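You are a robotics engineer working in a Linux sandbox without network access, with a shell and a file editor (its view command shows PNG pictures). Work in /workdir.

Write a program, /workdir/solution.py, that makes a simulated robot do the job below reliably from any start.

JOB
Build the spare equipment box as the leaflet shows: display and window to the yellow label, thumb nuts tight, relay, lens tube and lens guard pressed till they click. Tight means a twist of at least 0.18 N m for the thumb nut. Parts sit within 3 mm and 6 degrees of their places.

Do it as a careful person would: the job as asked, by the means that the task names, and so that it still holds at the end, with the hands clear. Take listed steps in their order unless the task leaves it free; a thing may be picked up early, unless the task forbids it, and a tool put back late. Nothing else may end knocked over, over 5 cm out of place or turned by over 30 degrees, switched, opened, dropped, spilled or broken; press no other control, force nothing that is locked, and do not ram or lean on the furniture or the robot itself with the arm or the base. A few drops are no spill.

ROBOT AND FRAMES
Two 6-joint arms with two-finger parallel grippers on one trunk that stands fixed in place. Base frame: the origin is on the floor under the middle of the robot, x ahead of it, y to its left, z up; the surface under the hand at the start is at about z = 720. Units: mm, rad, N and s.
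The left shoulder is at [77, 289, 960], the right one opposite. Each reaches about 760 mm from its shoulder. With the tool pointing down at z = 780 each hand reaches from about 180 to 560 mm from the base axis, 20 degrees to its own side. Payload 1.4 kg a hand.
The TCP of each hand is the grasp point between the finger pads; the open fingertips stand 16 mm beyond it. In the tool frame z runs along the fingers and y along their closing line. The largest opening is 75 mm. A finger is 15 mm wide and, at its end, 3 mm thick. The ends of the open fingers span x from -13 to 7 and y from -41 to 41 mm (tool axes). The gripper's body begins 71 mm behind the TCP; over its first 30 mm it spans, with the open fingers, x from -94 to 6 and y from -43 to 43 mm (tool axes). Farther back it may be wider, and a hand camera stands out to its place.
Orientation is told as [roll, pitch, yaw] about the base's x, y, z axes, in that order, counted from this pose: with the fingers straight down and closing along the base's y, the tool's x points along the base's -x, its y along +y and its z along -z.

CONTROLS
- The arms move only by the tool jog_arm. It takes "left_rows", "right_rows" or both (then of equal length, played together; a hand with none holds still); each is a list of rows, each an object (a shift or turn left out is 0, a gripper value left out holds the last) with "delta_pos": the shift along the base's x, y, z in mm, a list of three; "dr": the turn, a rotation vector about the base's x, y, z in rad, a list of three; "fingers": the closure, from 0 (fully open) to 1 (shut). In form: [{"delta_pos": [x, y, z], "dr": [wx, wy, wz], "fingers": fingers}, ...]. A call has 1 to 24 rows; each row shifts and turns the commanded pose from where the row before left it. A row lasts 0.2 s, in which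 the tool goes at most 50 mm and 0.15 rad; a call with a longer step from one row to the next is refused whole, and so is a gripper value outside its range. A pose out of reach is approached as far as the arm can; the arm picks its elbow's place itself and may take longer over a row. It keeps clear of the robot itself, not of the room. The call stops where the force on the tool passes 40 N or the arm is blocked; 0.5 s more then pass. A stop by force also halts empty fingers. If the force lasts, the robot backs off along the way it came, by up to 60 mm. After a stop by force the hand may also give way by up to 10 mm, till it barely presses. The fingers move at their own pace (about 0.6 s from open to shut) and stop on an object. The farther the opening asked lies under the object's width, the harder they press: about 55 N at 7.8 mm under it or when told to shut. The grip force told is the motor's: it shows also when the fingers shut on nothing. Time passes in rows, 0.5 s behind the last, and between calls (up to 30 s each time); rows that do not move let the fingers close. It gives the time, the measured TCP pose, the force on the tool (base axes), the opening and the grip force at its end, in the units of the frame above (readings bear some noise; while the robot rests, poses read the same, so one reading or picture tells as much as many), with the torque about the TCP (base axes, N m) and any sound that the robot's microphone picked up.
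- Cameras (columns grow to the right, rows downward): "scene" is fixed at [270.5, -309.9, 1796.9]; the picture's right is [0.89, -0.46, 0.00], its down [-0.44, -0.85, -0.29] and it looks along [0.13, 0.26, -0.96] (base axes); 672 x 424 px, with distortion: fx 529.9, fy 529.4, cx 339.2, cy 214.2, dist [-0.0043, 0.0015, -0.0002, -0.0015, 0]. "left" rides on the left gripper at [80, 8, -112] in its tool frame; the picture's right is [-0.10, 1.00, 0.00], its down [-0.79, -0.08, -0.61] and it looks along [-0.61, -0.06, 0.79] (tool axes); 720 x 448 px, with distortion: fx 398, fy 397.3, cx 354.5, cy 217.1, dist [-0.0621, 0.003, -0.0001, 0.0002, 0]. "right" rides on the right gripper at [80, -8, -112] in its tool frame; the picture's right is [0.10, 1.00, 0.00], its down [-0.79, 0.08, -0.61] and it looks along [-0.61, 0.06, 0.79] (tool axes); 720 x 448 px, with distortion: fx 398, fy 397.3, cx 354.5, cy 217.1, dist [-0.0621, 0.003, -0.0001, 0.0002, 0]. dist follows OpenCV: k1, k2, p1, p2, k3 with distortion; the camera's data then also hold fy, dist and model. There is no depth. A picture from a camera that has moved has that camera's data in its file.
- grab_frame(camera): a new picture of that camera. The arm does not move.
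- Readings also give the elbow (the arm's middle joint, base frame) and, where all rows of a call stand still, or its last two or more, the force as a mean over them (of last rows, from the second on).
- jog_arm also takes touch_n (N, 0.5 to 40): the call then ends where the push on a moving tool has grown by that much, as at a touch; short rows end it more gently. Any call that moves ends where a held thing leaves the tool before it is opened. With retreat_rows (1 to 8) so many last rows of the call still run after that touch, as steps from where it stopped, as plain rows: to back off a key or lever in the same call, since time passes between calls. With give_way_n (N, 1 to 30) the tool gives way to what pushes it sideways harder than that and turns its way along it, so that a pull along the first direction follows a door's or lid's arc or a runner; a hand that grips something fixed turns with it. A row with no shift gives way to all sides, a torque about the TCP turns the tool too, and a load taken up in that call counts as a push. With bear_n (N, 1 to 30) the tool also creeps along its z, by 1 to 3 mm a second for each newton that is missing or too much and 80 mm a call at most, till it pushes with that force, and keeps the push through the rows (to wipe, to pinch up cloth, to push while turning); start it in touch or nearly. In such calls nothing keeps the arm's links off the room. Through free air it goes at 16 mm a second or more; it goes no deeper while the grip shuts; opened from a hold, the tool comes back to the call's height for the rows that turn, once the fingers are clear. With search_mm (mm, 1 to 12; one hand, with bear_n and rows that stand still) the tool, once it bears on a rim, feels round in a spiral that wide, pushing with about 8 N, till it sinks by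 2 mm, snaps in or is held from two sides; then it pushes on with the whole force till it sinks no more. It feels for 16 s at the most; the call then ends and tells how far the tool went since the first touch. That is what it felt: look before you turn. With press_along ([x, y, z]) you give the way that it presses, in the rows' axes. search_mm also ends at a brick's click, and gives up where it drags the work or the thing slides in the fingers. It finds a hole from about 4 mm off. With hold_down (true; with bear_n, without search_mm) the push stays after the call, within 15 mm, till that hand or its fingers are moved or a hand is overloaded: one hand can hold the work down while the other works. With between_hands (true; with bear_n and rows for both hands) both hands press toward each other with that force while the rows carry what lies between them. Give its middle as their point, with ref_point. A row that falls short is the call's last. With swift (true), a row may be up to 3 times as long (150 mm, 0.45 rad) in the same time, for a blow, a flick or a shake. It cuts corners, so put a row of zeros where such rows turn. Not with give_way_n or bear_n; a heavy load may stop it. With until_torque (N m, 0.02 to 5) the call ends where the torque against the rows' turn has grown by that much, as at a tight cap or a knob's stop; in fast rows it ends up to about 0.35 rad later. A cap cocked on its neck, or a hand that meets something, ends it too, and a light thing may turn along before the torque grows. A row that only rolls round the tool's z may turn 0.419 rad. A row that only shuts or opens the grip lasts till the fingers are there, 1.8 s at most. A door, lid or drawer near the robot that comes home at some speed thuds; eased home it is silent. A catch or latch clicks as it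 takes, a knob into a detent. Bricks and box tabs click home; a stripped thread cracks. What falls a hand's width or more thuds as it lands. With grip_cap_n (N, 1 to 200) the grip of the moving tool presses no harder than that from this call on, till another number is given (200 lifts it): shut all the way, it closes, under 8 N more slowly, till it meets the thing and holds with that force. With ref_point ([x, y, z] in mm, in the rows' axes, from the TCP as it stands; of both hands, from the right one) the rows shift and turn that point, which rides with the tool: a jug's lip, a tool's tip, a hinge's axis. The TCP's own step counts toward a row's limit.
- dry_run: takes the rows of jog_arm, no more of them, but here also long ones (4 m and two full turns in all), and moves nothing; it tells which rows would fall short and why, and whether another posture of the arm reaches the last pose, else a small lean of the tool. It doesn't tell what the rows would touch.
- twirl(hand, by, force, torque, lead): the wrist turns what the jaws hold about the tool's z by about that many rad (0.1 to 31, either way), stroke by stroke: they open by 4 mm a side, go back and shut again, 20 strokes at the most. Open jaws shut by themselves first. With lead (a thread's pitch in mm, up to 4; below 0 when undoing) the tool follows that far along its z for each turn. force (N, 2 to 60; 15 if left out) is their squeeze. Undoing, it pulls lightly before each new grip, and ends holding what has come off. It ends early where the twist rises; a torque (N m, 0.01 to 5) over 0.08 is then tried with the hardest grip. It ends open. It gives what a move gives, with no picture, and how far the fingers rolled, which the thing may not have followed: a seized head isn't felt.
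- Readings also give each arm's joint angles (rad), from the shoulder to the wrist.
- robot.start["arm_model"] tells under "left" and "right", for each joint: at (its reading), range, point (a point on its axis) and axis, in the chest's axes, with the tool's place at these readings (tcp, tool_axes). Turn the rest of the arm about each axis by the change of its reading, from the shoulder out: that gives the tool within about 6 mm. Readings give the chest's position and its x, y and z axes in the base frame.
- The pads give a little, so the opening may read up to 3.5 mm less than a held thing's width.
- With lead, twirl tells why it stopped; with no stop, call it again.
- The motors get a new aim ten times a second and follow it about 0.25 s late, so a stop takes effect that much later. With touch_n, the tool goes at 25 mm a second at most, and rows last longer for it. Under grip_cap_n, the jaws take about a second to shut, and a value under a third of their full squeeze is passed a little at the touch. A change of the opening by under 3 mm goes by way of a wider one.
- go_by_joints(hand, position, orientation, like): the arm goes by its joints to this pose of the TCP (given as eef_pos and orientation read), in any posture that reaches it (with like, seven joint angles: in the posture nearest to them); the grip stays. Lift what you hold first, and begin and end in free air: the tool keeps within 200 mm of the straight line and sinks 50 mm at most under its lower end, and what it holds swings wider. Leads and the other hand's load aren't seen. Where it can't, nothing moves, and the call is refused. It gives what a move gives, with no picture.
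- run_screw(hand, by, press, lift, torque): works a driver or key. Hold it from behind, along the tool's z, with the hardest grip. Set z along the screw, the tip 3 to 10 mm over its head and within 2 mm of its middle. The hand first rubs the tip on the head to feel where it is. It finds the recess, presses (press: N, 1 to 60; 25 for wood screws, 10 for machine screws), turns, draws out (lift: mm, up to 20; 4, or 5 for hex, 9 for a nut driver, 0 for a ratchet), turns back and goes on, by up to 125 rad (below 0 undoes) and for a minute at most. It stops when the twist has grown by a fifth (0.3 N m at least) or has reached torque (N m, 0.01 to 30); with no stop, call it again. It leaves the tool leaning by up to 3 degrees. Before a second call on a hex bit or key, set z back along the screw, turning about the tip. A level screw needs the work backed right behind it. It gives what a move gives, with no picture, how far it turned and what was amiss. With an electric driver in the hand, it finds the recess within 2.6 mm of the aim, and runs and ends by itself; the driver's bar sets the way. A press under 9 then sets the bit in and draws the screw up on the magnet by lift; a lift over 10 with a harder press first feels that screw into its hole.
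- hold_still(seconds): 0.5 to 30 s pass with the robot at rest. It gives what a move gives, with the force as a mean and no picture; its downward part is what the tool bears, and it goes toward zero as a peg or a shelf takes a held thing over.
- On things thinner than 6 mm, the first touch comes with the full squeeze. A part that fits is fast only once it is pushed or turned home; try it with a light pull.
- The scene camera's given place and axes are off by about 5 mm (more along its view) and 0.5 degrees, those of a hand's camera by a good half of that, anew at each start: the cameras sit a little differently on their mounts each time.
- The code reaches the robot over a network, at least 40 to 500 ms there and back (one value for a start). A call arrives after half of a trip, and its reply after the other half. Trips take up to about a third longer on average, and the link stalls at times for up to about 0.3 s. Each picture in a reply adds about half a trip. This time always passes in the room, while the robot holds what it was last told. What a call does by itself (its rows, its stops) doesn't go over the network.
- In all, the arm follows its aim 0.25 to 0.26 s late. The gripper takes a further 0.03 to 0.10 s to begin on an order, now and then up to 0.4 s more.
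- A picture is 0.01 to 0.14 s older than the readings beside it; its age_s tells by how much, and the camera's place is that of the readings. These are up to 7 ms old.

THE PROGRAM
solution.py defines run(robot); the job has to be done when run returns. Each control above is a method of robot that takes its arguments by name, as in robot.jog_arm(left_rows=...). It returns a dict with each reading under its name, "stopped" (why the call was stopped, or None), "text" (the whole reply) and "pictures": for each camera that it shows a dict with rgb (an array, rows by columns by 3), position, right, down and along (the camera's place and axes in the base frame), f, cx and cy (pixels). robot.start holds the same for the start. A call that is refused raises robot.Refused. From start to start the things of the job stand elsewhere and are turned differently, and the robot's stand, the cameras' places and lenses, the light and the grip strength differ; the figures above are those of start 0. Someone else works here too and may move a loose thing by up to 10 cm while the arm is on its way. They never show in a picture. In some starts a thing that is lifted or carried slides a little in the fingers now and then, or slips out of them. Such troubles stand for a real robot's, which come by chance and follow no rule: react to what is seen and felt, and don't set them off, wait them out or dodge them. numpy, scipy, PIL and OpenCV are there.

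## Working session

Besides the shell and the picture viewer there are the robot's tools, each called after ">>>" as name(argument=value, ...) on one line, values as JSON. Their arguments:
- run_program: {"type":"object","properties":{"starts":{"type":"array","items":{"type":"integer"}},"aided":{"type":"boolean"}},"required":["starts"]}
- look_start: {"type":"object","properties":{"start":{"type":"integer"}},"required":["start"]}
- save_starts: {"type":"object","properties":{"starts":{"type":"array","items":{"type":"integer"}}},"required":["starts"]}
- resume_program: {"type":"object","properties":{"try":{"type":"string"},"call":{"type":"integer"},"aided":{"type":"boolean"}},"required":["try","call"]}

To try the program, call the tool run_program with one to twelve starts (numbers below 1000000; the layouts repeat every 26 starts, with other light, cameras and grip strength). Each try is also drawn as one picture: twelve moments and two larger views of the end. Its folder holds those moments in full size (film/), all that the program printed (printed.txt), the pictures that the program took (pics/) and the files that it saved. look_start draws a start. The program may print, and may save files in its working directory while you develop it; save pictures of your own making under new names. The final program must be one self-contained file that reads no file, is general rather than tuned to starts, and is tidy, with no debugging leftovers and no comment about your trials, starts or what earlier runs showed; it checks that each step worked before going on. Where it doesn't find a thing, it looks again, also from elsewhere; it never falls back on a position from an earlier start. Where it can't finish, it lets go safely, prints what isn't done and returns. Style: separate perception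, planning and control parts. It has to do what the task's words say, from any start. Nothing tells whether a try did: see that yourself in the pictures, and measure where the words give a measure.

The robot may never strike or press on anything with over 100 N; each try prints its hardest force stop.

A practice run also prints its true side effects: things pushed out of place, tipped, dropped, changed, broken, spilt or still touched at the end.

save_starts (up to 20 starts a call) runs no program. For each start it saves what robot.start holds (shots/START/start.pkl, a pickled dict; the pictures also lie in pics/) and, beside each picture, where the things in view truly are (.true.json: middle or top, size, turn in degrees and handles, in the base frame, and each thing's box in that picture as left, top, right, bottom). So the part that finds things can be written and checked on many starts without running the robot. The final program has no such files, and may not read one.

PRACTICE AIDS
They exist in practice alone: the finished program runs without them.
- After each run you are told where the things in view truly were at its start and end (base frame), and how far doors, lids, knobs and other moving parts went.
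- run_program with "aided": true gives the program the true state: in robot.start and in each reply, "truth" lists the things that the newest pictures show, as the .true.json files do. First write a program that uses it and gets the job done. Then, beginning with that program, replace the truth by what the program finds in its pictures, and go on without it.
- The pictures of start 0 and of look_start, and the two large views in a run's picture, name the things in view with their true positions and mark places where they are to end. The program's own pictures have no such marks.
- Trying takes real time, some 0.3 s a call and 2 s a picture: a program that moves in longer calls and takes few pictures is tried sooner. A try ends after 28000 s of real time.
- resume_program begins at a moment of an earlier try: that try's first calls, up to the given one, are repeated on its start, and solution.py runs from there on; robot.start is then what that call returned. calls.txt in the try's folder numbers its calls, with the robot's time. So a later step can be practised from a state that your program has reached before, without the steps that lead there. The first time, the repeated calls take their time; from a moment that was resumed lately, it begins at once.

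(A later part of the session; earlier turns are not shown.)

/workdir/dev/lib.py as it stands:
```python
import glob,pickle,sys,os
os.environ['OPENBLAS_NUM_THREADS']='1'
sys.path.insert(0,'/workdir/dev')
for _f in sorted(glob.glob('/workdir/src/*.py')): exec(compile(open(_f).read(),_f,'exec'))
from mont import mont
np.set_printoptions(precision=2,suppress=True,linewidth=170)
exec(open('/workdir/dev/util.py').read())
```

View /tmp/a.png

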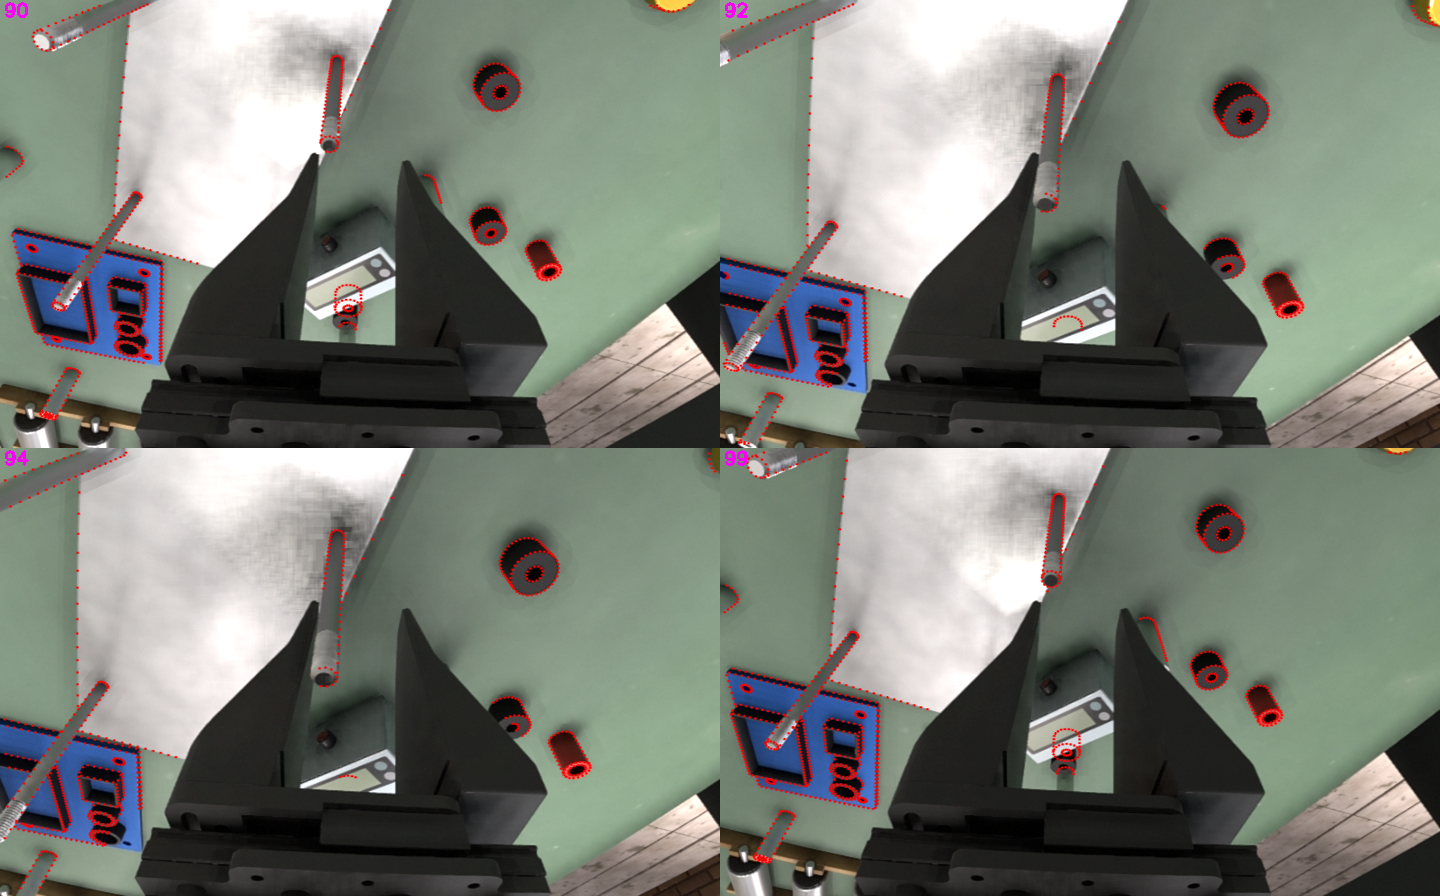

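```bash
cd /workdir; for f in runs/03[02]_start*/log.txt; do n=$(grep -ac " pick " $f); echo "$f picks $n: $(grep -a -A1 'left the tool' $f | grep -a TROUBLE | sed 's/.*TROUBLE the//; s/slipped.*//' | tr '\n' ' ')"; done; cat dev/slides.py | head -30; grep -a "TROUBLE" runs/032_start*/log.txt | grep -av slipped | cut -c1-200
```

```text
runs/030_start52/log.txt picks 29: 
runs/030_start53/log.txt picks 8: 
runs/030_start54/log.txt picks 0: 
runs/030_start55/log.txt picks 0: 
runs/030_start56/log.txt picks 14: 
runs/030_start57/log.txt picks 13:  plate  
runs/030_start58/log.txt picks 30: 
runs/030_start60/log.txt picks 13:  plate  
runs/030_start62/log.txt picks 8: 
runs/030_start63/log.txt picks 0: 
runs/032_start65/log.txt picks 14: 
runs/032_start66/log.txt picks 17:  gauge  
runs/032_start67/log.txt picks 21: 
runs/032_start68/log.txt picks 13: 
runs/032_start69/log.txt picks 19: 
runs/032_start70/log.txt picks 13: 
runs/032_start71/log.txt picks 7: 
runs/032_start77/log.txt picks 16: 
runs/032_start81/log.txt picks 17: 
runs/032_start85/log.txt picks 15: 
runs/032_start87/log.txt picks 21: 
exec(open('/workdir/dev/lib.py').read())
import re
for run in sys.argv[1:]:
    L=load_looks(run); out=[]; prev=None; n=0
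    for a,b in zip(L,L[1:]):
        if b['held']:
            kind=b['held'][0]
            if a['held']: before=a['mount']@a['held'][1]
            else:
                n+=1; before=a['tool'].inv()@min([p for k,w,p in a['things'] if k==kind],key=lambda p:norm(p.p-a['tool'].p))
            after=b['mount']@b['held'][1]; d=after(SHAPES[kind].middle)-before(SHAPES[kind].middle); ang=np.degrees(norm(vector_of(after.R@before.R.T)))
            if norm(d)>1.5 or ang>3: out.append(f"{b['call']}:{kind}{d.round(1)}/{ang:.0f}")
    print(run,n,'picks',' '.join(out))
runs/032_start66/log.txt:[96 186s]    TROUBLE the fingers missed the gauge
runs/032_start66/log.txt:[105 198s]    TROUBLE the fingers missed the gauge
runs/032_start67/log.txt:[202 360s]  TROUBLE the relay is out of reach
runs/032_start67/log.txt:[202 360s]  TROUBLE the relay is out of reach
runs/032_start70/log.txt:[191 466s]  TROUBLE the hood is not where it was
runs/032_start71/log.txt:[62 94s]   TROUBLE the relay is out of reach
runs/032_start71/log.txt:[62 94s]   TROUBLE the relay is out of reach
runs/032_start77/log.txt:[268 574s]   TROUBLE the gauge is not where it was
runs/032_start85/log.txt:[72 141s]    TROUBLE the fingers missed the guard
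runs/032_start85/log.txt:[75 145s]    TROUBLE the guard is not where it was
runs/032_start85/log.txt:[75 145s]   TROUBLE the drier is out of reach
runs/032_start85/log.txt:[75 145s]   TROUBLE the drier is out of reach
runs/032_start85/log.txt:[288 594s]  TROUBLE the relay is not where it was
runs/032_start85/log.txt:[331 694s]  TROUBLE the guard is out of reach
runs/032_start85/log.txt:[331 694s]  TROUBLE the guard is out of reach
runs/032_start85/log.txt:[389 820s]  TROUBLE the tube is out of reach
runs/032_start85/log.txt:[389 820s]  TROUBLE the tube is out of reach
runs/032_start87/log.txt:[62 101s]   TROUBLE the sleeve is out of reach
runs/032_start87/log.txt:[62 101s]   TROUBLE the sleeve is out of reach
runs/032_start87/log.txt:[198 482s]  TROUBLE the relay is out of reach
runs/032_start87/log.txt:[198 482s]  TROUBLE the relay is out of reach
runs/032_start87/log.txt:[856 1865s]   TROUBLE the right hand did not get to its place: stopped in row 6 (right hand): the force on the tool passed its limit at 46 N (the readings are from after the s
```

```bash
cd /workdir; cat src/g_detect.py; cat src/n_leaflet.py
```

```text
# ======================================================================================
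# Perception: finding parts by colour and outline
# ======================================================================================

# Colours are told against the table's: log(red / green), log(blue / green), log(brightness).
ANY = 9.0
TONES = {
    "black": ((-0.1, 0.35), (-0.1, 0.3), (-ANY, -0.95)),
    "charcoal": ((0.03, 0.35), (0.0, 0.25), (-ANY, -0.25)),
    "grey": ((0.0, 0.25), (0.02, 0.22), (-0.35, ANY)),
    "white": ((-0.02, 0.3), (-0.05, 0.22), (0.1, ANY)),
    "yellow": ((0.05, 0.55), (-ANY, -0.28), (-ANY, ANY)),
    "orange": ((0.5, 1.15), (-ANY, -0.18), (-ANY, ANY)),
    "red": ((0.55, ANY), (-0.3, 0.3), (-ANY, ANY)),
    "green": ((-ANY, -0.22), (-ANY, -0.22), (-ANY, ANY)),
    "slate": ((-0.32, -0.02), (0.14, 0.45), (-1.1, ANY)),
    "blue": ((-ANY, -0.2), (0.22, ANY), (-ANY, ANY)),
    "table": ((-0.13, 0.085), (-0.13, 0.085), (-1.1, 0.9)),
}
# Where each kind shows which colour: (colours, radius, height, on a side or on top, middle).
PAINTS = {
    "damper": [("black", 9.9, 8, "side"), ("black charcoal grey", 6.7, 14.7, "top")],
    "sleeve": [("white", 5.2, 45.6, "top")],
    "nut": [("yellow", 8.5, 13.9, "top"), ("yellow", 12.4, 9, "side")],
    "guard": [("yellow", 8.5, 13.2, "top"), ("yellow", 12.9, 7, "side")],
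    "cell": [("green", 6.8, 12, "side"), ("green", 6.8, 24, "side")],
    "drier": [("slate", 8.8, 17, "side"), ("white", 4, 32.8, "top")],
    "tube": [("red", 7.8, 13, "side"), ("red", 6.4, 23.8, "top")],
    "relay": [("orange", 6, 30.1, "top")],
    "gauge": [("grey white", 14, 35.4, "top"), ("red black charcoal", 1.5, 41.5, "top")],
    "plate": [("blue", 12, 4.4, "top", GAUGE_SEAT)],
    "hood": [("grey white", 10, 49.6, "top", (40, 0)), ("grey white", 10, 49.6, "top", (-40, 0)),
             ("black charcoal", 3, 66.9, "top", (0, HOOD_HANDLE_Y))],
    "bracket": [("grey white", 28, 19.3, "top")],
}
# For the small kinds: the colours of the blob that gives one away, its radius and its height.
BLOBS = {"damper": ("black charcoal", 9, 9), "nut": ("yellow", 12, 10), "guard": ("yellow", 12, 9),
         "cell": ("green", 6.5, 17), "drier": ("slate", 6, 8), "tube": ("red", 7.5, 14),
         "relay": ("orange", 10, 24), "sleeve": (None, 7, 45.6)}
# The colours that a part shows when it has toppled.
BODIES = {"damper": "black charcoal", "sleeve": "white grey", "nut": "yellow", "guard": "yellow", "cell": "green",
          "drier": "slate white", "tube": "red", "relay": "orange", "gauge": "grey white black charcoal"}
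# For the large kinds: the height of the face whose outline gives one away.
FACES = {"bracket": 19.3, "hood": 49.6, "plate": 4.4, "gauge": 35.4}


class Grid:
    """Square cells over a part of the table. Maps on it have a row for each y and a column for each x."""

    def __init__(self, low, high, cell=2.0):
        self.low, self.cell = np.array(low, float), cell
        self.size = tuple(int(n) for n in np.ceil((np.array(high) - self.low) / cell / 8) * 8)

    def place(self, column, row):
        return self.low + self.cell * np.stack([column, row], -1)

    def cells(self, points):
        return (points[..., :2] - self.low) / self.cell

    def points(self):
        return self.place(*np.meshgrid(*map(np.arange, self.size)))

    def pixels(self, picture, z):
        """Each cell's pixel at the level z, and whether the picture shows it."""
        coarse = self.place(*np.meshgrid(*[np.arange(-4.5, n + 8, 8) for n in self.size]))
        local = picture.pose.inv()(np.dstack([coarse, np.full(coarse.shape[:2], z)]))
        pixels = np.where(local[..., 2:] > 40, picture.pixels(local), -1e4).astype(np.float32)
        pixels = cv2.resize(pixels, None, fx=8, fy=8)[8:-8, 8:-8]
        return pixels, cv2.remap(picture.free, pixels, None, cv2.INTER_NEAREST)


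WORK_AREA = Grid((180, -720), (860, 520))
FLOOR = Grid((20, -800), (908, 760), 1.0)


def table_colour(pictures):
    """The table's colour as one camera sees it."""
    points = Grid((260, -540), (700, 320), 16).points.reshape(-1, 2)
    points = np.column_stack([points, np.full(len(points), TABLE_Z)])
    return np.median(np.vstack([p.colours(p.project(points[visible(p, points, ())])) for p in pictures]), 0)


def tones_of(picture, rgb):
    r, g, b = np.moveaxis(np.log((rgb + np.float32(6)) / (picture.table + 6).astype(np.float32)), -1, 0)
    return r - g, b - g, (r + g + b) / 3


def likeness(tones, names):
    """How well tones match one of the named colours, from 0 to 1."""
    def one(name):
        inside = [np.minimum(tone - low, high - tone) / soft
                  for tone, (low, high), soft in zip(tones, TONES[name], (0.06, 0.06, 0.2))]
        return np.clip(np.minimum.reduce(inside) + 0.5, 0, 1)
    return np.maximum.reduce([one(name) for name in names.split()])


def paint_points(pose, eye, radius, z, face, middle=(0, 0)):
    """Points on a ring of a part's side or top, as far as it faces the eye."""
    away = pose.inv()(eye)
    a = np.arctan2(away[1], away[0]) + np.linspace(-1, 1, 9) * (0.7 if face == "side" else 2.8)
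    points = pose(np.column_stack([middle[0] + radius * np.cos(a), middle[1] + radius * np.sin(a), 0 * a + z]))
    return points if face == "side" or away[2] > z + 0.2 * norm(away) else points[:0]


def seen_tones(picture, points, blockers=()):
    return tones_of(picture, picture.colours(picture.project(points[visible(picture, points, blockers)])))


def colour_match(pictures, kind, pose, blockers=()):
    """How well the pictures show the kind's colours at this pose, from 0 to 1."""
    shape, matches = SHAPES[kind], []
    core = pose(shape.middle + 0.6 * (shape.hulls[0] - shape.middle))
    for names, *place in [(BODIES[kind],)] if toppled(pose) else PAINTS[kind]:
        values = np.concatenate([likeness(seen_tones(p, paint_points(pose, p.pose.p, *place) if place else core, blockers), names)
                                 for p in pictures])
        if len(values):
            matches.append((values.sum() + 0.5) / (len(values) + 1))
    return float(np.mean(matches) + min(matches)) / 2 if matches else 0.5


def ring_mean(image, cell, inner, outer):
    n = int(outer / cell + 1)
    radius = np.hypot(*np.mgrid[-n:n + 1, -n:n + 1]) * cell
    kernel = np.clip(np.minimum(outer - radius, radius - inner) / cell + 0.5, 0, 1)
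    return cv2.filter2D(image, -1, (kernel / kernel.sum()).astype(np.float32))


def peaks(image, width, least, most):
    """Columns and rows of the highest local maxima."""
    rows, columns = np.nonzero((image >= cv2.dilate(image, np.ones((width, width), np.uint8))) & (image > least))
    order = np.argsort(-image[rows, columns])[:most]
    return columns[order], rows[order]


def blob_map(picture, kind, grid, level):
    """How much each cell looks like a blob of a small part's colour and size, and whether it shows well."""
    names, radius, z = BLOBS[kind]
    pixels, shown = grid.pixels(picture, level + z)
    tones = tones_of(picture, cv2.remap(picture.rgb, pixels, None, cv2.INTER_LINEAR))
    if names:
        cue = cv2.GaussianBlur(likeness(tones, names) * shown, (0, 0), 0.3 * radius / grid.cell)
        value = ring_mean(cue, grid.cell, -9, radius) - 1.2 * ring_mean(cue, grid.cell, 1.7 * radius, 2.2 * radius)
    else:
        hole, rim, outside = (ring_mean(tones[2], grid.cell, *r) for r in ((-9, 2), (4, 6.5), (8.5, 11)))
        value = cv2.dilate(2 * (rim - np.maximum(hole, outside)) * (rim > -0.1), np.ones((3, 3), np.uint8))
    shown = shown * (np.hypot(*(grid.points - picture.pose.p[:2]).T).T < 1.8 * (picture.pose.p[2] - TABLE_Z))
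    return np.clip(value, 0, 1) * shown, shown


def blob_guesses(pictures, kind, grid, level):
    """Poses at which the pictures, taken together, show a blob of a small part's colour and size."""
    values, shown = map(sum, zip(*(blob_map(picture, kind, grid, level) for picture in pictures)))
    value = cv2.blur((values / (shown + 0.5)).astype(np.float32), (3, 3))
    return [upright(*place, level) for place in grid.place(*peaks(value, 7, 0.06, 2 * COUNTS[kind] + 6))]


def outline_guesses(pictures, grid, points, ways, colours=None, most=10):
    """Level moves that bring an outline, and the colours inside it, to where the pictures taken together show them."""
    sums, tints, weights = 0.0, 0.0, 0.4
    for picture in pictures:
        pixels, shown = grid.pixels(picture, np.median(points[:, 2]))
        shown = cv2.erode(shown, np.ones((3, 3), np.uint8))
        flat = cv2.remap(picture.rgb, pixels, None, cv2.INTER_LINEAR, borderMode=cv2.BORDER_REPLICATE)
        sums = sums + np.array([cv2.dilate(layer, np.ones((3, 3), np.uint8)) for layer in edge_layers(flat, shown)], np.float32)
        tints = tints + shown * (0.3 + 0.7 * likeness(tones_of(picture, flat), colours) if colours else 1.0)
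        weights = weights + shown.astype(np.float32)
    layers = np.pad(sums / weights / 255, ((0, 0), (64, 64), (64, 64)))
    best, best_yaw = np.zeros(grid.size[::-1], np.float32), np.zeros(grid.size[::-1])
    for yaw in np.linspace(-np.pi, np.pi, 2 * int(max(0.6 * np.hypot(*points[:, :2].T).max(), 12)), endpoint=False):
        shifts = np.round(points @ rot_z(yaw).T / grid.cell).astype(int) + 64
        value = np.zeros_like(best)
        for (column, row, _), layer in zip(shifts, layer_of(ways @ rot_z(yaw + np.pi / 2).T)):
            value += layers[layer, row:row + grid.size[1], column:column + grid.size[0]]
        best_yaw[value > best] = yaw
        best = np.maximum(best, value)
    best = best / len(points) * (cv2.blur((tints / weights).astype(np.float32), (5, 5)) if colours else 1)
    columns, rows = peaks(cv2.blur(best, (3, 3)), 11, 0.15, most)
    return [upright(*place, 0.0, yaw) for place, yaw in zip(grid.place(columns, rows), best_yaw[rows, columns])]


def face_guesses(pictures, kind, grid, level=TABLE_Z, most=10):
    """Poses at which the outline of a large part's face shows."""
    points, ways, _ = SHAPES[kind].edges(1e4 * UP, 9.0)
    face = np.abs(points[:, 2] - FACES[kind]) < 0.1
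    return [move.raised(level) for move in outline_guesses(pictures, grid, points[face] + level * UP, ways[face], most=most)]


def toppled_guesses(pictures, kind, grid, level, lie):
    """Poses at which the outline shows that a part has from above when it lies so."""
    pose = resting(kind, lie, level * UP)
    points, ways, _ = SHAPES[kind].edges(pose.inv()(1e4 * UP), 3.0)
    return [move @ pose for move in outline_guesses(pictures, grid, pose(points), ways @ pose.R.T, BODIES[kind], 5)]


def best_views(pictures, shape, pose, blockers, most=5):
    """The pictures that show most of a shape from nearest."""
    corners = pose(shape.corners)
    worth = {p: visible(p, corners, blockers).mean() ** 2 / norm(p.pose.p - pose.p) for p in pictures if in_view(p, shape, pose)}
    return sorted((p for p in worth if worth[p] > 0), key=worth.get, reverse=True)[:most]


def check_guess(pictures, kind, guess, blockers=()):
    """Fits a part near a guessed pose. The fit's score also counts its colours."""
    shape = SHAPES[kind]
    pictures = best_views(pictures, shape, guess, blockers)
    if not pictures or colour_match(pictures, kind, guess, blockers) < 0.12:
        return Fit(guess)
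    freedom = freedom_of((3, 3, 0), (0, 0, 3)) if kind in FACES else freedom_of((3.5, 3.5, 2), (0, 0, 12))
    fit = fit_shape(pictures, shape, guess, freedom, blockers)
    rise = fit.pose.p[2] - guess.p[2]
    return Fit(fit.pose.raised(-rise * (abs(rise) < 3)), fit.score * colour_match(pictures, kind, fit.pose, blockers), fit.count)


def check_leaning(pictures, kind, guess, blockers):
    """Fits a part that may lean any way. A lean too small to be sure of is left out."""
    shape, pose = SHAPES[kind], guess
    pictures = best_views(pictures, shape, guess, blockers, 4)
    for shift, turn in (((6, 6, 9), (12, 12, 5)), (3, 5)):
        fit = fit_shape(pictures, shape, pose, freedom_of(shift, turn), blockers, search=4)
        pose = fit.pose
    if not fit.count or footing(kind, pose)[2] < TABLE_Z - 4:
        return Fit(guess)
    if norm(vector_of(pose.R @ levelled(kind, pose).R.T)) < 0.035 + 1.5 / shape.reach:
        pose = levelled(kind, pose)
    return Fit(pose, fit.score * colour_match(pictures, kind, pose, blockers), fit.count)


def distinct(items, place_of, distance):
    """Those items that lie farther than the distance from all kept before them."""
    kept = []
    for item in items:
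        if all(norm(place_of(item)[:2] - place_of(other)[:2]) > distance for other in kept):
            kept.append(item)
    return kept


def ranked(fits, kind):
    fits = sorted((fit for fit in fits if fit.count), key=lambda fit: -fit.weight)
    return distinct(fits, lambda fit: footing(kind, fit.pose), 10)


def find(pictures, kind, grid=WORK_AREA, blockers=(), level=TABLE_Z):
    """All places that look like an upright part of this kind on this level, the likeliest first."""
    guesses = (face_guesses if kind in FACES else blob_guesses)(pictures, kind, grid, level)
    yaws = np.arange(6) * np.pi / 6 if kind == "relay" else (0, np.pi) if kind in ("plate", "hood") else (0,)
    return ranked((check_guess(pictures, kind, g @ Pose(R=rot_z(yaw)), blockers) for g in guesses for yaw in yaws), kind)


def find_toppled(pictures, kind, grid, blockers, level):
    """All places that look like a toppled part of this kind on this level, the likeliest first."""
    guesses = [guess for lie in LIES[kind] for guess in toppled_guesses(pictures, kind, grid, level, lie)]
    if kind not in LIKE_ENDS:
        guesses += [guess.moved((0, 0, 0, 0, 0, np.pi), footing(kind, guess)) for guess in guesses]
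    return ranked((check_guess(pictures, kind, guess, blockers) for guess in guesses), kind)


# ======================================================================================
# Planning: the leaflet
# ======================================================================================

@dataclass(frozen=True)
class Seat:
    """A part's place on another one, how far above it the two first meet, and how it is made fast."""
    kind: str
    base: str
    at: tuple
    entry: float
    finish: str = "rest"


LEAFLET = [
    [Seat("damper", "bracket", (x, y, 20.0), 82.0) for x, y in STUDS],
    [Seat("plate", "bracket", (0.0, 0.0, 35.0), 67.0)],
    [Seat("gauge", "plate", (*GAUGE_SEAT, 4.4), 9.0)],
    [Seat("relay", "plate", (*RELAY_SEAT, 4.4), 9.0, "click")],
    [Seat("cell", "plate", (*CELL_SEAT, 4.4), 10.0)],
    [Seat("drier", "plate", (*DRIER_SEAT, 4.4), 10.0)],
    [Seat("tube", "gauge", (0.0, 0.0, 35.4), 6.5, "click")],
    [Seat("sleeve", "bracket", (x, y, 39.5), 62.5) for x, y in STUDS],
    [Seat("hood", "bracket", (0.0, 0.0, HOOD_SEAT_Z), 16.5)],
    [Seat("nut", "bracket", (x, y, 88.5), 13.5, "screw") for x, y in STUDS],
    [Seat("guard", "tube", (0.0, 0.0, 16.4), 7.5, "click")],
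]


def seat_pose(belief, seat):
    return belief.pose(belief.of_kind(seat.base)[0]) @ Pose(seat.at)


def nearest_fit(kind, pose, yaw):
    """Of all turns in which the part sits right at this pose, the one nearest to yaw."""
    turn = 0.0 if kind in ORIENTED else yaw - pose.yaw
    return pose @ Pose(R=rot_z(turn - wrap(turn, np.pi) if kind == "relay" else turn))


def seats_for(belief, thing):
    """The poses at which a loose part would lie had it fallen into a seat of its kind."""
    seats = [seat for step in LEAFLET for seat in step if seat.kind == thing.kind and belief.of_kind(seat.base)[0] in belief.assembly()]
    return [seat_pose(belief, seat).raised(rise) for seat in seats if occupant(belief, seat) in (None, thing)
            for rise in ((0,) if seat.finish == "rest" else (0, 5))]


def occupant(belief, seat):
    """The part that stands in this seat, past its rim and turned the right way, or None."""
    goal = seat_pose(belief, seat)
    for thing in belief.of_kind(seat.kind):
        pose = belief.pose(thing)
        if (thing in belief.standing() and thing.lie is None and norm((pose.p - goal.p)[:2]) < 3.5 and -4 < pose.p[2] - goal.p[2] < seat.entry
                and abs(wrap(pose.yaw - nearest_fit(seat.kind, goal, pose.yaw).yaw)) < 0.1):
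            return thing
    return None


def seat_grips(belief, room, thing, seat, pose, rise):
    """By their keys, the grips with which a part can be held at this pose on its seat and made fast there."""
    grips = grips_at(belief, room, thing, pose, BUILD_TILTS, RELEASE_GAPS, rise)
    sides = [side for side in SIDES if seat.finish != "screw" or can_roll(belief, side, pose, 0.0)]
    return best_by_key([grip for grip in grips if grip.side in sides])


def next_move(belief, room_without, seat, pose):
    """The next move towards filling a seat at this pose, or None; the part it is about, and its grips."""
    options = []
    for thing in sorted((t for t in belief.of_kind(seat.kind) if t.where == "table"), key=lambda t: norm(belief.pose(t).p - pose.p)):
        room = room_without(thing)
        if thing.lie is None:
            move, picks = seating_move(belief, room, thing, pose, seat_grips(belief, room, thing, seat, pose, seat.entry + 25))
        else:
            move, picks = righting_move(belief, room, thing)
        options.append((move, thing, picks))
        if move and move.pose is pose:
            return options[-1]
    return max(options, key=lambda option: (bool(option[0]), bool(option[2])))
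```

```bash
cd /workdir; python dev/slides.py $(ls runs | grep 032_); cat src/h_survey.py
```

```text
032_start65 12 picks 76:sleeve[-1.6 -0.1 -0.6]/4
032_start66 11 picks 
032_start67 10 picks 91:damper[ 0.9 -0.3 -2.8]/0
032_start68 12 picks 
032_start69 9 picks 265:relay[ 0.6 -0.5 -2.2]/0
032_start70 7 picks 167:nut[-0.3  0.3  2.4]/2
032_start71 1 picks 
032_start77 12 picks 
032_start81 7 picks 92:plate[ 1.5 -0.4  8.9]/2 264:cell[-2.9  0.6  4. ]/4
032_start85 5 picks 
032_start87 10 picks 683:cell[-2.5  0.2  5. ]/4 855:cell[-2.6 -0.   1.8]/13 860:cell[0.1 0.1 5.7]/0
# ======================================================================================
# Perception: the whole table
# ======================================================================================

FOUND, SURE = 0.3, 0.55
LOW_LEVELS = [TABLE_Z, TABLE_Z + 8]
OWN_STRIP = 200.0
# The marked area on a part's front side: half its width, its y, its least and greatest height.
FRONTS = {"bracket": (28, -52.4, 7, 14), "gauge": (34, -19.4, 6, 34)}


def overall(scores):
    """How well a whole picture agreed with the belief."""
    return sum(score * count for score, count in scores.values()) / (sum(count for _, count in scores.values()) + 20)


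def bracket_sightings(pictures):
    """Pictures and fits of what looks like the bracket while the cameras are only roughly known, the likeliest first."""
    doubtful, middle = [], WORK_AREA.points.mean((0, 1))
    centres = {picture: picture.on_level(picture.centre - (0, 60), TABLE_Z)[:2] for picture in pictures}
    for picture, centre in sorted(centres.items(), key=lambda entry: norm(entry[1] - middle)):
        guesses = face_guesses([picture], "bracket", Grid(centre - 330, centre + 330, 3.0), most=3)
        fits = [fit_shape([picture], SHAPES["bracket"], guess, freedom_of(*spreads))
                for guess in guesses if colour_match([picture], "bracket", guess) > 0.2
                for spreads in (((4, 4, 6), (1.5, 1.5, 2)), ((6, 6, 10), 3))]
        fit = max((fit for fit in fits if fit.count > 150), key=lambda fit: fit.weight, default=Fit(None))
        if fit.weight > 0.6:
            yield picture, fit
        elif fit.weight > 0.38:
            doubtful.append((picture, fit))
    yield from sorted(doubtful, key=lambda entry: -entry[1].weight)


def calibrate(belief, pictures, first=None):
    """Learns from those pictures that agree with the parts known so far, and gives them."""
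    def shown(picture):
        belief.aim(picture)
        return np.inf if picture is first else len(expected_edges(picture, belief.placed(belief.standing())))

    used = []
    for picture in 2 * sorted(pictures, key=shown, reverse=True):
        if picture not in used:
            belief.note_joints(picture.side, picture.joints)
            kept = belief.mean.copy(), belief.cov.copy()
            if overall(belief.observe(picture)) > 0.4:
                used.append(picture)
            else:
                belief.mean, belief.cov = kept
                belief.aim(picture)
    return used


def is_free(kind, pose, placed):
    """Whether no known part is in the place of this one."""
    points = pose(SHAPES[kind].middle + 0.5 * (SHAPES[kind].corners - SHAPES[kind].middle))
    return all((shape.distance(there.inv()(points)) < 2).mean() < 0.2 for shape, there in placed)


def name_parts(belief, pictures, kinds, level=TABLE_Z):
    """Finds the lost parts of these kinds. A place that looks like two kinds goes to the one that it suits better."""
    lost, known = [t for t in belief.things if t.where == "lost" and t.kind in kinds], belief.placed(belief.standing())
    fits = {kind: [fit for fit in find(pictures, kind, blockers=known, level=level) if fit.weight > FOUND and is_free(kind, fit.pose, known)]
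            for kind in {thing.kind for thing in lost}}
    places = distinct([fit.pose.p for found in fits.values() for fit in found], lambda place: place, 10)
    table = [[next((fit for fit in fits[thing.kind] if norm(fit.pose.p[:2] - place[:2]) <= 10), Fit(None))
              for place in places] for thing in lost]
    weights = np.reshape([[fit.weight for fit in row] for row in table], (len(lost), len(places)))
    for row, column in zip(*linear_sum_assignment(weights, maximize=True)):
        if weights[row, column] > 0:
            belief.put(lost[row], table[row][column].pose)


def anchor(belief, pictures, first, fit):
    """Learns the hands' errors from the large parts, starting at one sighting of the bracket.

    Gives whether other pictures of both hands bear it out."""
    belief.put(belief.of_kind("bracket")[0], upright(*fit.pose.p[:2], yaw=fit.pose.yaw), shift=25, turn=4)
    own, shares = [p for p in pictures if p.side == first.side], {side: 0.4 if side == first.side else 1.0 for side in SIDES}
    if len(calibrate(belief, own, first)) < 3:
        return False
    belief.doubt(shares, 3.0)
    calibrate(belief, own, first)
    name_parts(belief, own, FACES)
    sides = [picture.side for picture in calibrate(belief, pictures)]
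    return min(map(sides.count, SIDES)) > 2


def map_table(belief, pictures):
    """Works out the hands' errors and the parts' places together. Gives whether the bracket was found."""
    for first, fit in itertools.islice(bracket_sightings(pictures), 5):
        if anchor(belief, pictures, first, fit):
            break
        belief.forget()
        for picture in pictures:
            belief.aim(picture)
    else:
        return False
    for kinds, level in ((FACES, TABLE_Z), (BLOBS, TABLE_Z), *((COUNTS, level) for level in LOW_LEVELS)):
        if any(thing.where == "lost" and thing.kind in kinds for thing in belief.things):
            name_parts(belief, pictures, kinds, level)
            belief.doubt(dict.fromkeys(SIDES, 0.4), 2.0)
            calibrate(belief, pictures)
    return True


def levels_near(belief, thing):
    """The heights on which a part may have come to rest round the place where it was."""
    under = [t for t in belief.standing([thing]) if t.kind in FACES and norm((belief.pose(t).p - belief.pose(thing).p)[:2]) < t.shape.radius + 60]
    levels = LOW_LEVELS + [t.z + FACES[t.kind] for t in under] + [TABLE_Z + 25, TABLE_Z + 50]
    return LOW_LEVELS if thing.kind == "bracket" else distinct(levels, lambda level: np.array([level, 0]), 7)


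def locate(belief, pictures, thing, grid, levels, guesses=()):
    """The best fit of a part that may stand, lie or lean at about any of these levels, or be at a guessed pose."""
    def best_of(fits):
        return max((fit for fit in fits if is_free(kind, fit.pose, others)), key=lambda fit: fit.weight, default=Fit(None))

    kind = thing.kind
    others = belief.placed(belief.standing(belief.assembly() if kind == "bracket" else [thing]))
    found = [[check_guess(pictures, kind, guess, others) for guess in guesses]]
    found += [way(pictures, kind, grid, others, level) for level in levels for way in (find, find_toppled)]
    best = best_of(itertools.chain(*found))
    if best.weight > SURE or kind == "bracket":
        return best
    starts = sorted((fit for fits in found[1:] for fit in fits[:2]), key=lambda fit: -fit.weight)[:5]
    turns = (0, np.pi) if kind not in LIKE_ENDS else (0,)
    leaning = best_of(check_leaning(pictures, kind, fit.pose.moved((0, 0, 0, 0, 0, turn), footing(kind, fit.pose)), others)
                      for fit in starts for turn in turns)
    return leaning if leaning.weight > best.weight + 0.07 else best


def display_match(colours):
    """How much a patch with one sample a millimetre looks like the gauge's framed display."""
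    pattern = np.ones((23, 63), np.float32)
    pattern[2:-1, 1:] = 0
    pattern[4:-3, 3:50] = 0.8
    brightness = np.log(colours.mean(2) + 6)
    return cv2.matchTemplate(brightness, cv2.GaussianBlur(pattern, (0, 0), 1.2), cv2.TM_CCOEFF_NORMED).max()


def front_evidence(pictures, kind, pose, blockers):
    """Above 0 if the front's mark shows on the side where this pose has it, below 0 if it belongs on the other."""
    half, y, low, high = FRONTS[kind]
    x, z = np.meshgrid(np.arange(-half, half + 1), np.arange(low, high + 1))
    mark, total = np.dstack([x, np.full(x.shape, y), z]), 0.0
    for picture, (sign, turned) in itertools.product(pictures, ((1, pose), (-1, pose @ Pose(R=rot_z(np.pi))))):
        eye = turned.inv()(picture.pose.p) - mark.mean((0, 1))
        detail = picture.focal[0] * -eye[1] / (eye @ eye)
        if detail > 0.25 and visible(picture, turned(mark[::3, ::3].reshape(-1, 3)), blockers).mean() > 0.9:
            colours = picture.colours(picture.project(turned(mark)))
            match = display_match(colours) if kind == "gauge" else likeness(tones_of(picture, colours), "yellow").mean()
            total += sign * min(detail / 0.5, 1) * np.clip((match - 0.4) / 0.3, -1, 1)
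    return total


def table_pixels(picture):
    """Where the table's colour shows, and the glare into which it fades without an edge."""
    tones = tones_of(picture, cv2.blur(picture.rgb, (3, 3)))
    tinted = likeness(tones, "table") > 0.5
    steps = cv2.morphologyEx(cv2.GaussianBlur(picture.rgb, (0, 0), 1.5), cv2.MORPH_GRADIENT, np.ones((3, 3), np.uint8))
    _, regions = cv2.connectedComponents((steps.max(2) < 7).astype(np.uint8) * picture.free, connectivity=4)
    share = np.bincount(regions.ravel(), tinted.ravel()) / np.bincount(regions.ravel())
    return tinted | ((regions > 0) & (share[regions] > 0.15) & (tones[2] > 0))


def table_votes(picture, placed):
    """For each pixel, its votes for and against the bare table. A known part counts a little for it."""
    table = table_pixels(picture)
    votes = np.dstack([5 * table, 5 * ~table, ~table]).astype(np.uint8)
    for shape, pose in placed:
        for hull in shape.hulls if in_view(picture, shape, pose) else ():
            outline = cv2.convexHull(np.round(picture.project(pose(hull))).astype(np.int32))
            cv2.fillConvexPoly(votes, outline, (1, 0, 0))
            cv2.polylines(votes, [outline], True, (1, 0, 0), 7)
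    return votes * picture.free[..., None]


def clutter_map(pictures, placed):
    """On the floor's grid: how high other things stand on each cell, and whether it is bare table.

    A cell is filled up to the first level through which the table shows. What fewer than two pictures
    speak for is taken to be of middling height at the most."""
    grid = Grid(FLOOR.low, FLOOR.low + FLOOR.size, 3.0)
    levels = np.array([0, 12, 22, 35, 50, 70, 100, 140, 200, 280], np.float32)
    votes = np.zeros((len(levels), *grid.size[::-1], 3), np.int16)
    for picture in pictures:
        ballot = table_votes(picture, placed)
        votes += np.array([cv2.remap(ballot, grid.pixels(picture, TABLE_Z + level)[0], None, cv2.INTER_NEAREST) for level in levels])
    clear, filled, witnesses = np.moveaxis(votes, -1, 0)
    empty = (4 * clear > filled) | ((witnesses < 2) & (levels[:, None, None] >= 70))
    empty[-1] = True
    heights = cv2.morphologyEx(levels[empty.argmax(0)], cv2.MORPH_OPEN, np.ones((2, 2), np.uint8))
    x, y = grid.points[0, :, 0], grid.points[:, 0, 1]
    front_edge = x[(x < 330) & ((heights[np.abs(y) < 450] > 0).mean(0) > 0.6)].max(initial=FLOOR.low[0])
    beyond = np.broadcast_to(x < max(front_edge + 12, OWN_STRIP), heights.shape)
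    maps = np.where(beyond, 0, heights), ((heights == 0) & ~beyond).astype(np.uint8)
    return [cv2.resize(image, FLOOR.size, interpolation=cv2.INTER_NEAREST) for image in maps]
```

```bash
cd /workdir; cat src/f_belief.py; sed -n 100,193p src/a_geometry.py
```

```text
# ======================================================================================
# Perception: what is believed about the hands and the parts
# ======================================================================================

COUNTS = {"bracket": 1, "damper": 4, "plate": 1, "gauge": 1, "relay": 1, "cell": 1, "drier": 1, "tube": 1,
          "sleeve": 4, "hood": 1, "nut": 4, "guard": 1}
# How the joints give under the arm's weight: the turn at a middle posture, and its change with the posture.
SAG, SAG_POSTURE = np.radians([0, 0.58, -0.27, 1.15, 0, 0]), np.array([0, 0.8, 1.1, 1.0, 0, 0])
SAG_RATE = np.array([0, 0.0042, -0.0033, -0.0088, -0.0125, 0])
# The readings are zeroed near this tool pose; that shifts and tips each arm's frame.
ZEROED_AT, FRAME_TWIST = (0.0, 390.0, 780.0), np.array([4.5, 0, 0.6, 0, -0.0143, 0])
OFFSET_SPREAD = np.radians([0.5, 0.45, 0.35, 2.2, 1.7, 2.2])
MOUNT_SPREAD = np.array([2.3, 2.0, 2.3, 0.004, 0.004, 0.01])
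DRIFT_SPREAD = np.radians([0.13, 0.12, 0.15, 0.2, 0.12, 0.1])
STRETCHED_SPREAD = np.radians([0, 0.3, 0.5, 0.4, 0, 0])
FRAME_SPREAD = np.array([0.8, 0.8, 1.0, 0.003, 0.006, 0.001])
DOUBTED = 2


@dataclass(eq=False)
class Thing:
    """One part. `where` is "lost", "table", "held" or "built"; `slot` points into the belief.

    `lie` is its turn from upright if it leans or has toppled; `misses` counts the last pictures that failed to show it;
    `fast` tells that it has clicked home or has been tightened."""
    kind: str
    slot: slice
    z: float = TABLE_Z
    where: str = "lost"
    lie: np.ndarray = None
    misses: int = 0
    fast: bool = False

    @property
    def shape(self):
        return SHAPES[self.kind]


class Belief:
    """A Kalman filter over each hand's errors and each part's place and turn.

    A hand has lasting joint offsets, a twist of its camera on the mount, a drift of the joints that
    changes with the posture, and a twist of the whole arm's frame."""

    def __init__(self):
        self.hands = {side: slice(24 * n, 24 * n + 24) for n, side in enumerate(SIDES)}
        kinds = [kind for kind, count in COUNTS.items() for _ in range(count)]
        self.things = [Thing(kind, slice(48 + 3 * n, 51 + 3 * n)) for n, kind in enumerate(kinds)]
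        self.last_joints = {side: np.zeros(6) for side in SIDES}
        self.zeroed = {side: polar_tool(side, *ZEROED_AT) for side in SIDES}
        self.forget()

    def forget(self):
        self.mean = np.zeros(48 + 3 * len(self.things))
        self.doubt(dict.fromkeys(SIDES, 1.0), 1.0)
        for thing in self.things:
            thing.where = "lost"

    def doubt(self, shares, shift):
        """Keeps the values, but allows each hand this share of its whole spread and each part this shift."""
        root = np.diag(np.concatenate([OFFSET_SPREAD, MOUNT_SPREAD, DRIFT_SPREAD, FRAME_SPREAD] * 2
                                      + [(shift, shift, shift / 150)] * len(self.things)))
        for side, tool in self.zeroed.items():
            hand = self.hands[side]
            root[hand, hand][18:21, :6] = -joint_twists(side, inverse(side, tool), tool.p)[:3] * OFFSET_SPREAD
            root[hand] *= shares[side]
        self.cov = root @ root.T

    def errors(self, side):
        """The hand's joint offsets, mount twist, drift and frame twist."""
        return self.mean[self.hands[side]].reshape(4, 6)

    def offsets(self, side, joints):
        return SAG + SAG_RATE * (joints - SAG_POSTURE) + self.errors(side)[0] + self.errors(side)[2]

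    def frame(self, side):
        return Pose().moved(FRAME_TWIST + self.errors(side)[3], self.zeroed[side].p)

    def mount(self, side):
        return MOUNTS[side].moved(self.errors(side)[1], MOUNTS[side].p)

    def true_tool(self, side, read, joints):
        return self.frame(side) @ forward(side, joints + self.offsets(side, joints)) @ forward(side, joints).inv() @ read

    def joints_at(self, side, tool):
        """The true joint angles and their readings when the hand truly has this pose, or None."""
        q = inverse(side, self.frame(side).inv() @ tool)
        return None if q is None else (q, q - self.offsets(side, q - self.offsets(side, q)))

    def aim(self, picture):
        """Sets the picture's camera where it is believed to have been."""
        side = picture.side
        picture.tool = self.true_tool(side, picture.read, picture.joints)
        picture.pose = picture.tool @ self.mount(side)

    def of_kind(self, kind):
        return [thing for thing in self.things if thing.kind == kind]

    def standing(self, without=()):
        return [thing for thing in self.things if thing.where in ("table", "built") and thing not in without]

    def assembly(self):
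        """The bracket and all that is built on it."""
        return self.of_kind("bracket") + [thing for thing in self.things if thing.where == "built"]

    def pose(self, thing):
        x, y, yaw = self.mean[thing.slot]
        return Pose((x, y, thing.z), rot_z(yaw) if thing.lie is None else rot_z(yaw) @ thing.lie)

    def placed(self, things):
        return [(thing.shape, self.pose(thing)) for thing in things]

    def put(self, thing, pose, where="table", shift=2.0, turn=1.5):
        """Starts a part afresh at a pose that is known to `shift` mm and `turn` degrees."""
        pose = head_up(thing.kind, pose)
        thing.z, thing.where, thing.lie, thing.misses = pose.p[2], where, pose.R if pose.lean > 0.03 else None, 0
        self.mean[thing.slot] = *pose.p[:2], pose.yaw if thing.lie is None else 0.0
        self.cov[thing.slot] = self.cov[:, thing.slot] = 0
        self.cov[thing.slot, thing.slot] = np.diag([shift, shift, np.radians(turn)]) ** 2

    def loosen(self, things, shift, turn):
        """Allows that these parts have moved as one."""
        centre, rates = self.pose(things[0]).p, np.zeros((len(self.mean), 3))
        for thing in things:
            x, y, _ = self.pose(thing).p - centre
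            rates[thing.slot] = np.array([[1, 0, -y], [0, 1, x], [0, 0, 1]]) * (shift, shift, np.radians(turn))
        self.cov += rates @ rates.T

    def move_assembly(self, pose):
        """Puts the bracket at this pose, and all that is built on it along with it."""
        things = self.assembly()
        change = pose @ self.pose(things[0]).inv()
        for thing in things:
            self.put(thing, change @ self.pose(thing), "table" if thing is things[0] else "built", 0.5, 0.3)
        self.loosen(things, 2.0, 1.5)

    def turn_round(self, thing):
        """Gives a part half a turn where it stands."""
        if thing.kind == "bracket":
            self.move_assembly(self.pose(thing) @ Pose(R=rot_z(np.pi)))
        else:
            self.mean[thing.slot.stop - 1] += np.pi

    def note_joints(self, side, joints):
        """The drift fades as the posture changes; the first joint's play changes at the least move."""
        change = np.abs(joints - self.last_joints[side])
        self.last_joints[side] = joints
        keep = np.full(6, np.exp(-change.sum() / 1.5 - 0.02))
        keep[0] = min(keep[0], max(1 - change[0] / 0.02, 0.6 * keep[0]))
        drift = np.arange(len(self.mean))[self.hands[side]][12:18]
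        self.mean[drift] *= keep
        self.cov[drift] *= keep[:, None]
        self.cov[:, drift] *= keep
        spread = DRIFT_SPREAD + STRETCHED_SPREAD * np.clip((EASY_ELBOW + 0.15 - joints[2]) / 0.3, 0, 1)
        self.cov[drift, drift] += (1 - keep ** 2) * spread ** 2

    def shake(self, side, times):
        """Allows that the hand lies farther from where it is believed than it mostly does."""
        drift = np.arange(len(self.mean))[self.hands[side]][12:18]
        self.cov[drift, drift] += (times * DRIFT_SPREAD) ** 2

    def camera_rates(self, picture):
        """How the camera's twist about its lens depends on the state: an array 6 x n."""
        side = picture.side
        joints = joint_twists(side, picture.joints + self.offsets(side, picture.joints), picture.pose.p)
        frame, rates = np.eye(6), np.zeros((6, len(self.mean)))
        frame[:3, 3:] = np.cross(np.eye(3), picture.pose.p - self.zeroed[side].p).T
        rates[:, self.hands[side]] = np.hstack([joints, np.kron(np.eye(2), picture.tool.R), joints, frame])
        return rates

    def edge_rates(self, picture, edges, things):
        """How the pixels of edges depend on the state: an array n x 2 x state."""
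        rates = -pixel_rates(picture, edges.points, picture.pose.p) @ self.camera_rates(picture)
        for number, thing in enumerate(things):
            own = edges.group // 1000 == number
            rates[own, :, thing.slot] = pixel_rates(picture, edges.points[own], self.pose(thing).p)[..., [0, 1, 5]]
        return rates

    def observe(self, picture, blockers=(), ignored=()):
        """Fits all standing parts to the picture's edges. Gives each seen part's (score, edge count)."""
        self.aim(picture)
        things = [t for t in self.standing(ignored) if in_view(picture, t.shape, self.pose(t))]
        blockers = [*blockers, *self.placed(self.standing([*things, *ignored]))]
        start, root = self.mean.copy(), np.linalg.cholesky(self.cov + 1e-12 * np.eye(len(self.cov)))
        size, scores, trusted = len(start), {}, np.ones(len(things))
        total = np.zeros(size + 3 * len(things))
        for stage in ("search", "rough", "fine", "fine") if things else ():
            edges = expected_edges(picture, self.placed(things), blockers)
            if len(edges) < 8:
                self.mean = start
                break
            rates, owner = self.edge_rates(picture, edges, things) @ root, edges.group // 1000
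            if stage == "search":
                total[:size] = search_edges([(picture, edges, rates)])
            else:
                across = np.hstack([(edges.normals[:, :, None] * rates).sum(1), model_slack(edges, len(things))])
                reach, widths = EDGE_STAGES[stage]
                offsets, weights = edge_candidates(picture, edges, reach)
                total[size:] = 0
                step, share, information = settle(across, offsets, weights * trusted[owner, None], 0 * total, widths, total)
                total += step
                share = agreement(across @ step, offsets, weights, widths[-1])
                scores = {t: (float(share[owner == n].mean()), int((owner == n).sum()))
                          for n, t in enumerate(things) if (owner == n).any()}
                trusted = np.array([np.clip((scores.get(t, (0,))[0] - 0.2) / 0.2, 0.001, 1) for t in things])
            self.mean = start + root @ total[:size]
            self.aim(picture)
        else:
            if things:
                self.cov = root @ np.linalg.inv(information)[:size, :size] @ root.T
        self.aim(picture)
        return scores


def follow_load(picture, shape, pose):
    """Fits a held part anew. It mostly stays put, but it may have slid down and swung in the fingers."""
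    def fit(shift, turn, search=1):
        freedom = np.kron(np.eye(2), picture.tool.R) @ freedom_of(shift, turn)
        return fit_shape([picture], shape, pose, freedom, centre=picture.tool(PINCH), search=search)

    best = fit((0.3, 0.3, 0.3), (0.2, 0.5, 0.2), search=0)
    for shift, turn, margin in (((0.5, 0.3, 4.5), (0.3, 2, 0.3), 0.05), ((3, 0.3, 6), (0.3, 9, 0.3), 0.2)):
        slid = fit(shift, turn)
        if slid.score > best.score + margin and norm(picture.project(slid.pose(shape.middle)) - picture.project(pose(shape.middle))) > 1.5:
            best = slid
        if best.score > 0.5:
            break
    return best


def model_slack(edges, count, pixels=0.3):
    """Lets each part's edges shift and swell a little in each picture, since no model is exact."""
    slack = np.zeros((len(edges), count, 3))
    for number in range(count):
        own = edges.group // 1000 == number
        if own.any():
            outward = unit(edges.pixels[own] - edges.pixels[own].mean(0))
            slack[own, number] = pixels * np.column_stack([edges.normals[own], (edges.normals[own] * outward).sum(1)])
    return slack.reshape(len(edges), -1)


def in_view(picture, shape, pose):
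    middle = picture.pose.inv()(pose(shape.middle))
    if middle[2] < 30:
        return False
    margin = shape.reach / middle[2] * picture.focal[0]
    pixel = picture.pixels(middle)
    return bool((pixel > -margin).all() and (pixel < np.array(picture.free.shape[::-1]) + margin).all())


    def lean(self):
        return float(np.arccos(np.clip(self.R[2, 2], -1, 1)))


def upright(x, y, z=TABLE_Z, yaw=0.0):
    return Pose((x, y, z), rot_z(yaw))


def tool_axes(heading, tilt=0.0):
    """Tool axes with the fingers leaning by tilt towards heading and closing level."""
    return rot_z(heading) @ rot_y(-tilt) @ TOOL_DOWN


# ======================================================================================
# Geometry: the arms
# ======================================================================================

SIDES = ("left", "right")
SIGN = {"left": -1.0, "right": 1.0}
ARM_BASE = {"left": np.array([60.0, 300.0, 960.0]), "right": np.array([60.0, -300.0, 960.0])}
SHOULDER, UPPER_ARM, WRIST = 20.0, 264.0, 74.0
FOREARM = np.array([-60.0, 0.0, 245.0])
STRAIGHT_ELBOW = np.arctan2(-FOREARM[0], FOREARM[2])
EASY_ELBOW = STRAIGHT_ELBOW + 0.38
WRIST_TO_TCP = np.array([44.0, 0.0, 166.3])


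def arm_points(side, q):
    """The first axis, shoulder, elbow, pitch joint and wrist for six joint angles."""
    links = np.array([(0, 0, 0), (SHOULDER, 0, 0), UPPER_ARM * rot_y(q[1])[:, 2], rot_y(q[1] + q[2]) @ FOREARM,
                      WRIST * rot_y(q[1] + q[2] + q[3])[:, 2]])
    return ARM_BASE[side] + np.cumsum(links, 0) @ rot_z(q[0]).T


def forward(side, q):
    """The tool's pose for six joint angles (turn, shoulder, elbow, pitch, swing, roll)."""
    R = rot_z(q[0]) @ rot_y(q[1] + q[2] + q[3]) @ rot_x(q[4]) @ rot_z(q[5])
    return Pose(arm_points(side, q)[-1] + R @ WRIST_TO_TCP, R)


def within_limits(q):
    return q[1] < 2.0 and STRAIGHT_ELBOW + 0.14 < q[2] < 2.55 and bool((np.abs(q[3:]) < (1.44, 1.4, 2.0)).all())


def inverse(side, tool):
    """The joint angles for a tool pose, or None if there are none. Their limits are not checked."""
    wrist = tool.p - tool.R @ WRIST_TO_TCP - ARM_BASE[side]
    turn = np.arctan2(wrist[1], wrist[0])
    M = rot_z(-turn) @ tool.R
    swing = -np.arcsin(np.clip(M[1, 2], -1, 1))
    pitch = np.arctan2(M[0, 2], M[2, 2]) % (2 * np.pi)
    roll = np.arctan2(M[1, 0], M[1, 1])
    out = np.hypot(wrist[0], wrist[1]) - SHOULDER - WRIST * np.sin(pitch)
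    up = wrist[2] - WRIST * np.cos(pitch)
    span, forearm = np.hypot(out, up), norm(FOREARM)
    if not 50 < span < UPPER_ARM + forearm:
        return None
    bend = np.arccos((span ** 2 - UPPER_ARM ** 2 - forearm ** 2) / (2 * UPPER_ARM * forearm))
    shoulder = np.arctan2(out, up) - np.arctan2(forearm * np.sin(bend), UPPER_ARM + forearm * np.cos(bend))
    elbow = bend + STRAIGHT_ELBOW
    return np.array([turn, shoulder, elbow, pitch - shoulder - elbow, swing, roll])


def joint_twists(side, q, centre):
    """The tool's twist about centre for each joint's turn: an array 6 x 6, one column a joint."""
    turn, pitch = rot_z(q[0]), rot_z(q[0]) @ rot_y(q[1] + q[2] + q[3])
    points = arm_points(side, q)
    axes = np.array([UP, turn[:, 1], turn[:, 1], turn[:, 1], pitch[:, 0], pitch @ rot_x(q[4])[:, 2]])
    return np.vstack([np.cross(axes, centre - points[[0, 1, 2, 3, 4, 4]]).T, axes.T])


def polar_of(side, point):
    """The direction and the level distance of a point from the arm's first axis."""
    x, y = point[:2] - ARM_BASE[side][:2]
    return float(np.arctan2(y, x)), float(np.hypot(x, y))


def polar_tool(side, bearing, radius, z, tilt=0.0, roll=0.0):
    """A tool pose told from the arm's first axis. Bearing and roll count towards the other arm."""
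    bearing, roll = SIGN[side] * bearing, SIGN[side] * roll
    place = ARM_BASE[side][:2] + radius * np.array([np.cos(bearing), np.sin(bearing)])
    return Pose((*place, z), tool_axes(bearing + roll, tilt))


def joints_of(side, reply):
    j, s = reply[side + "_joint angles"], SIGN[side]
    return np.array([s * j[0], j[1], j[3], j[4], s * (j[5] - np.pi / 2), s * j[6]])


def tool_of(side, reply):
    R = Rotation.from_euler("xyz", reply[side + "_orientation"]).as_matrix() @ TOOL_DOWN
    return Pose(reply[side + "_eef_pos"], R)
```

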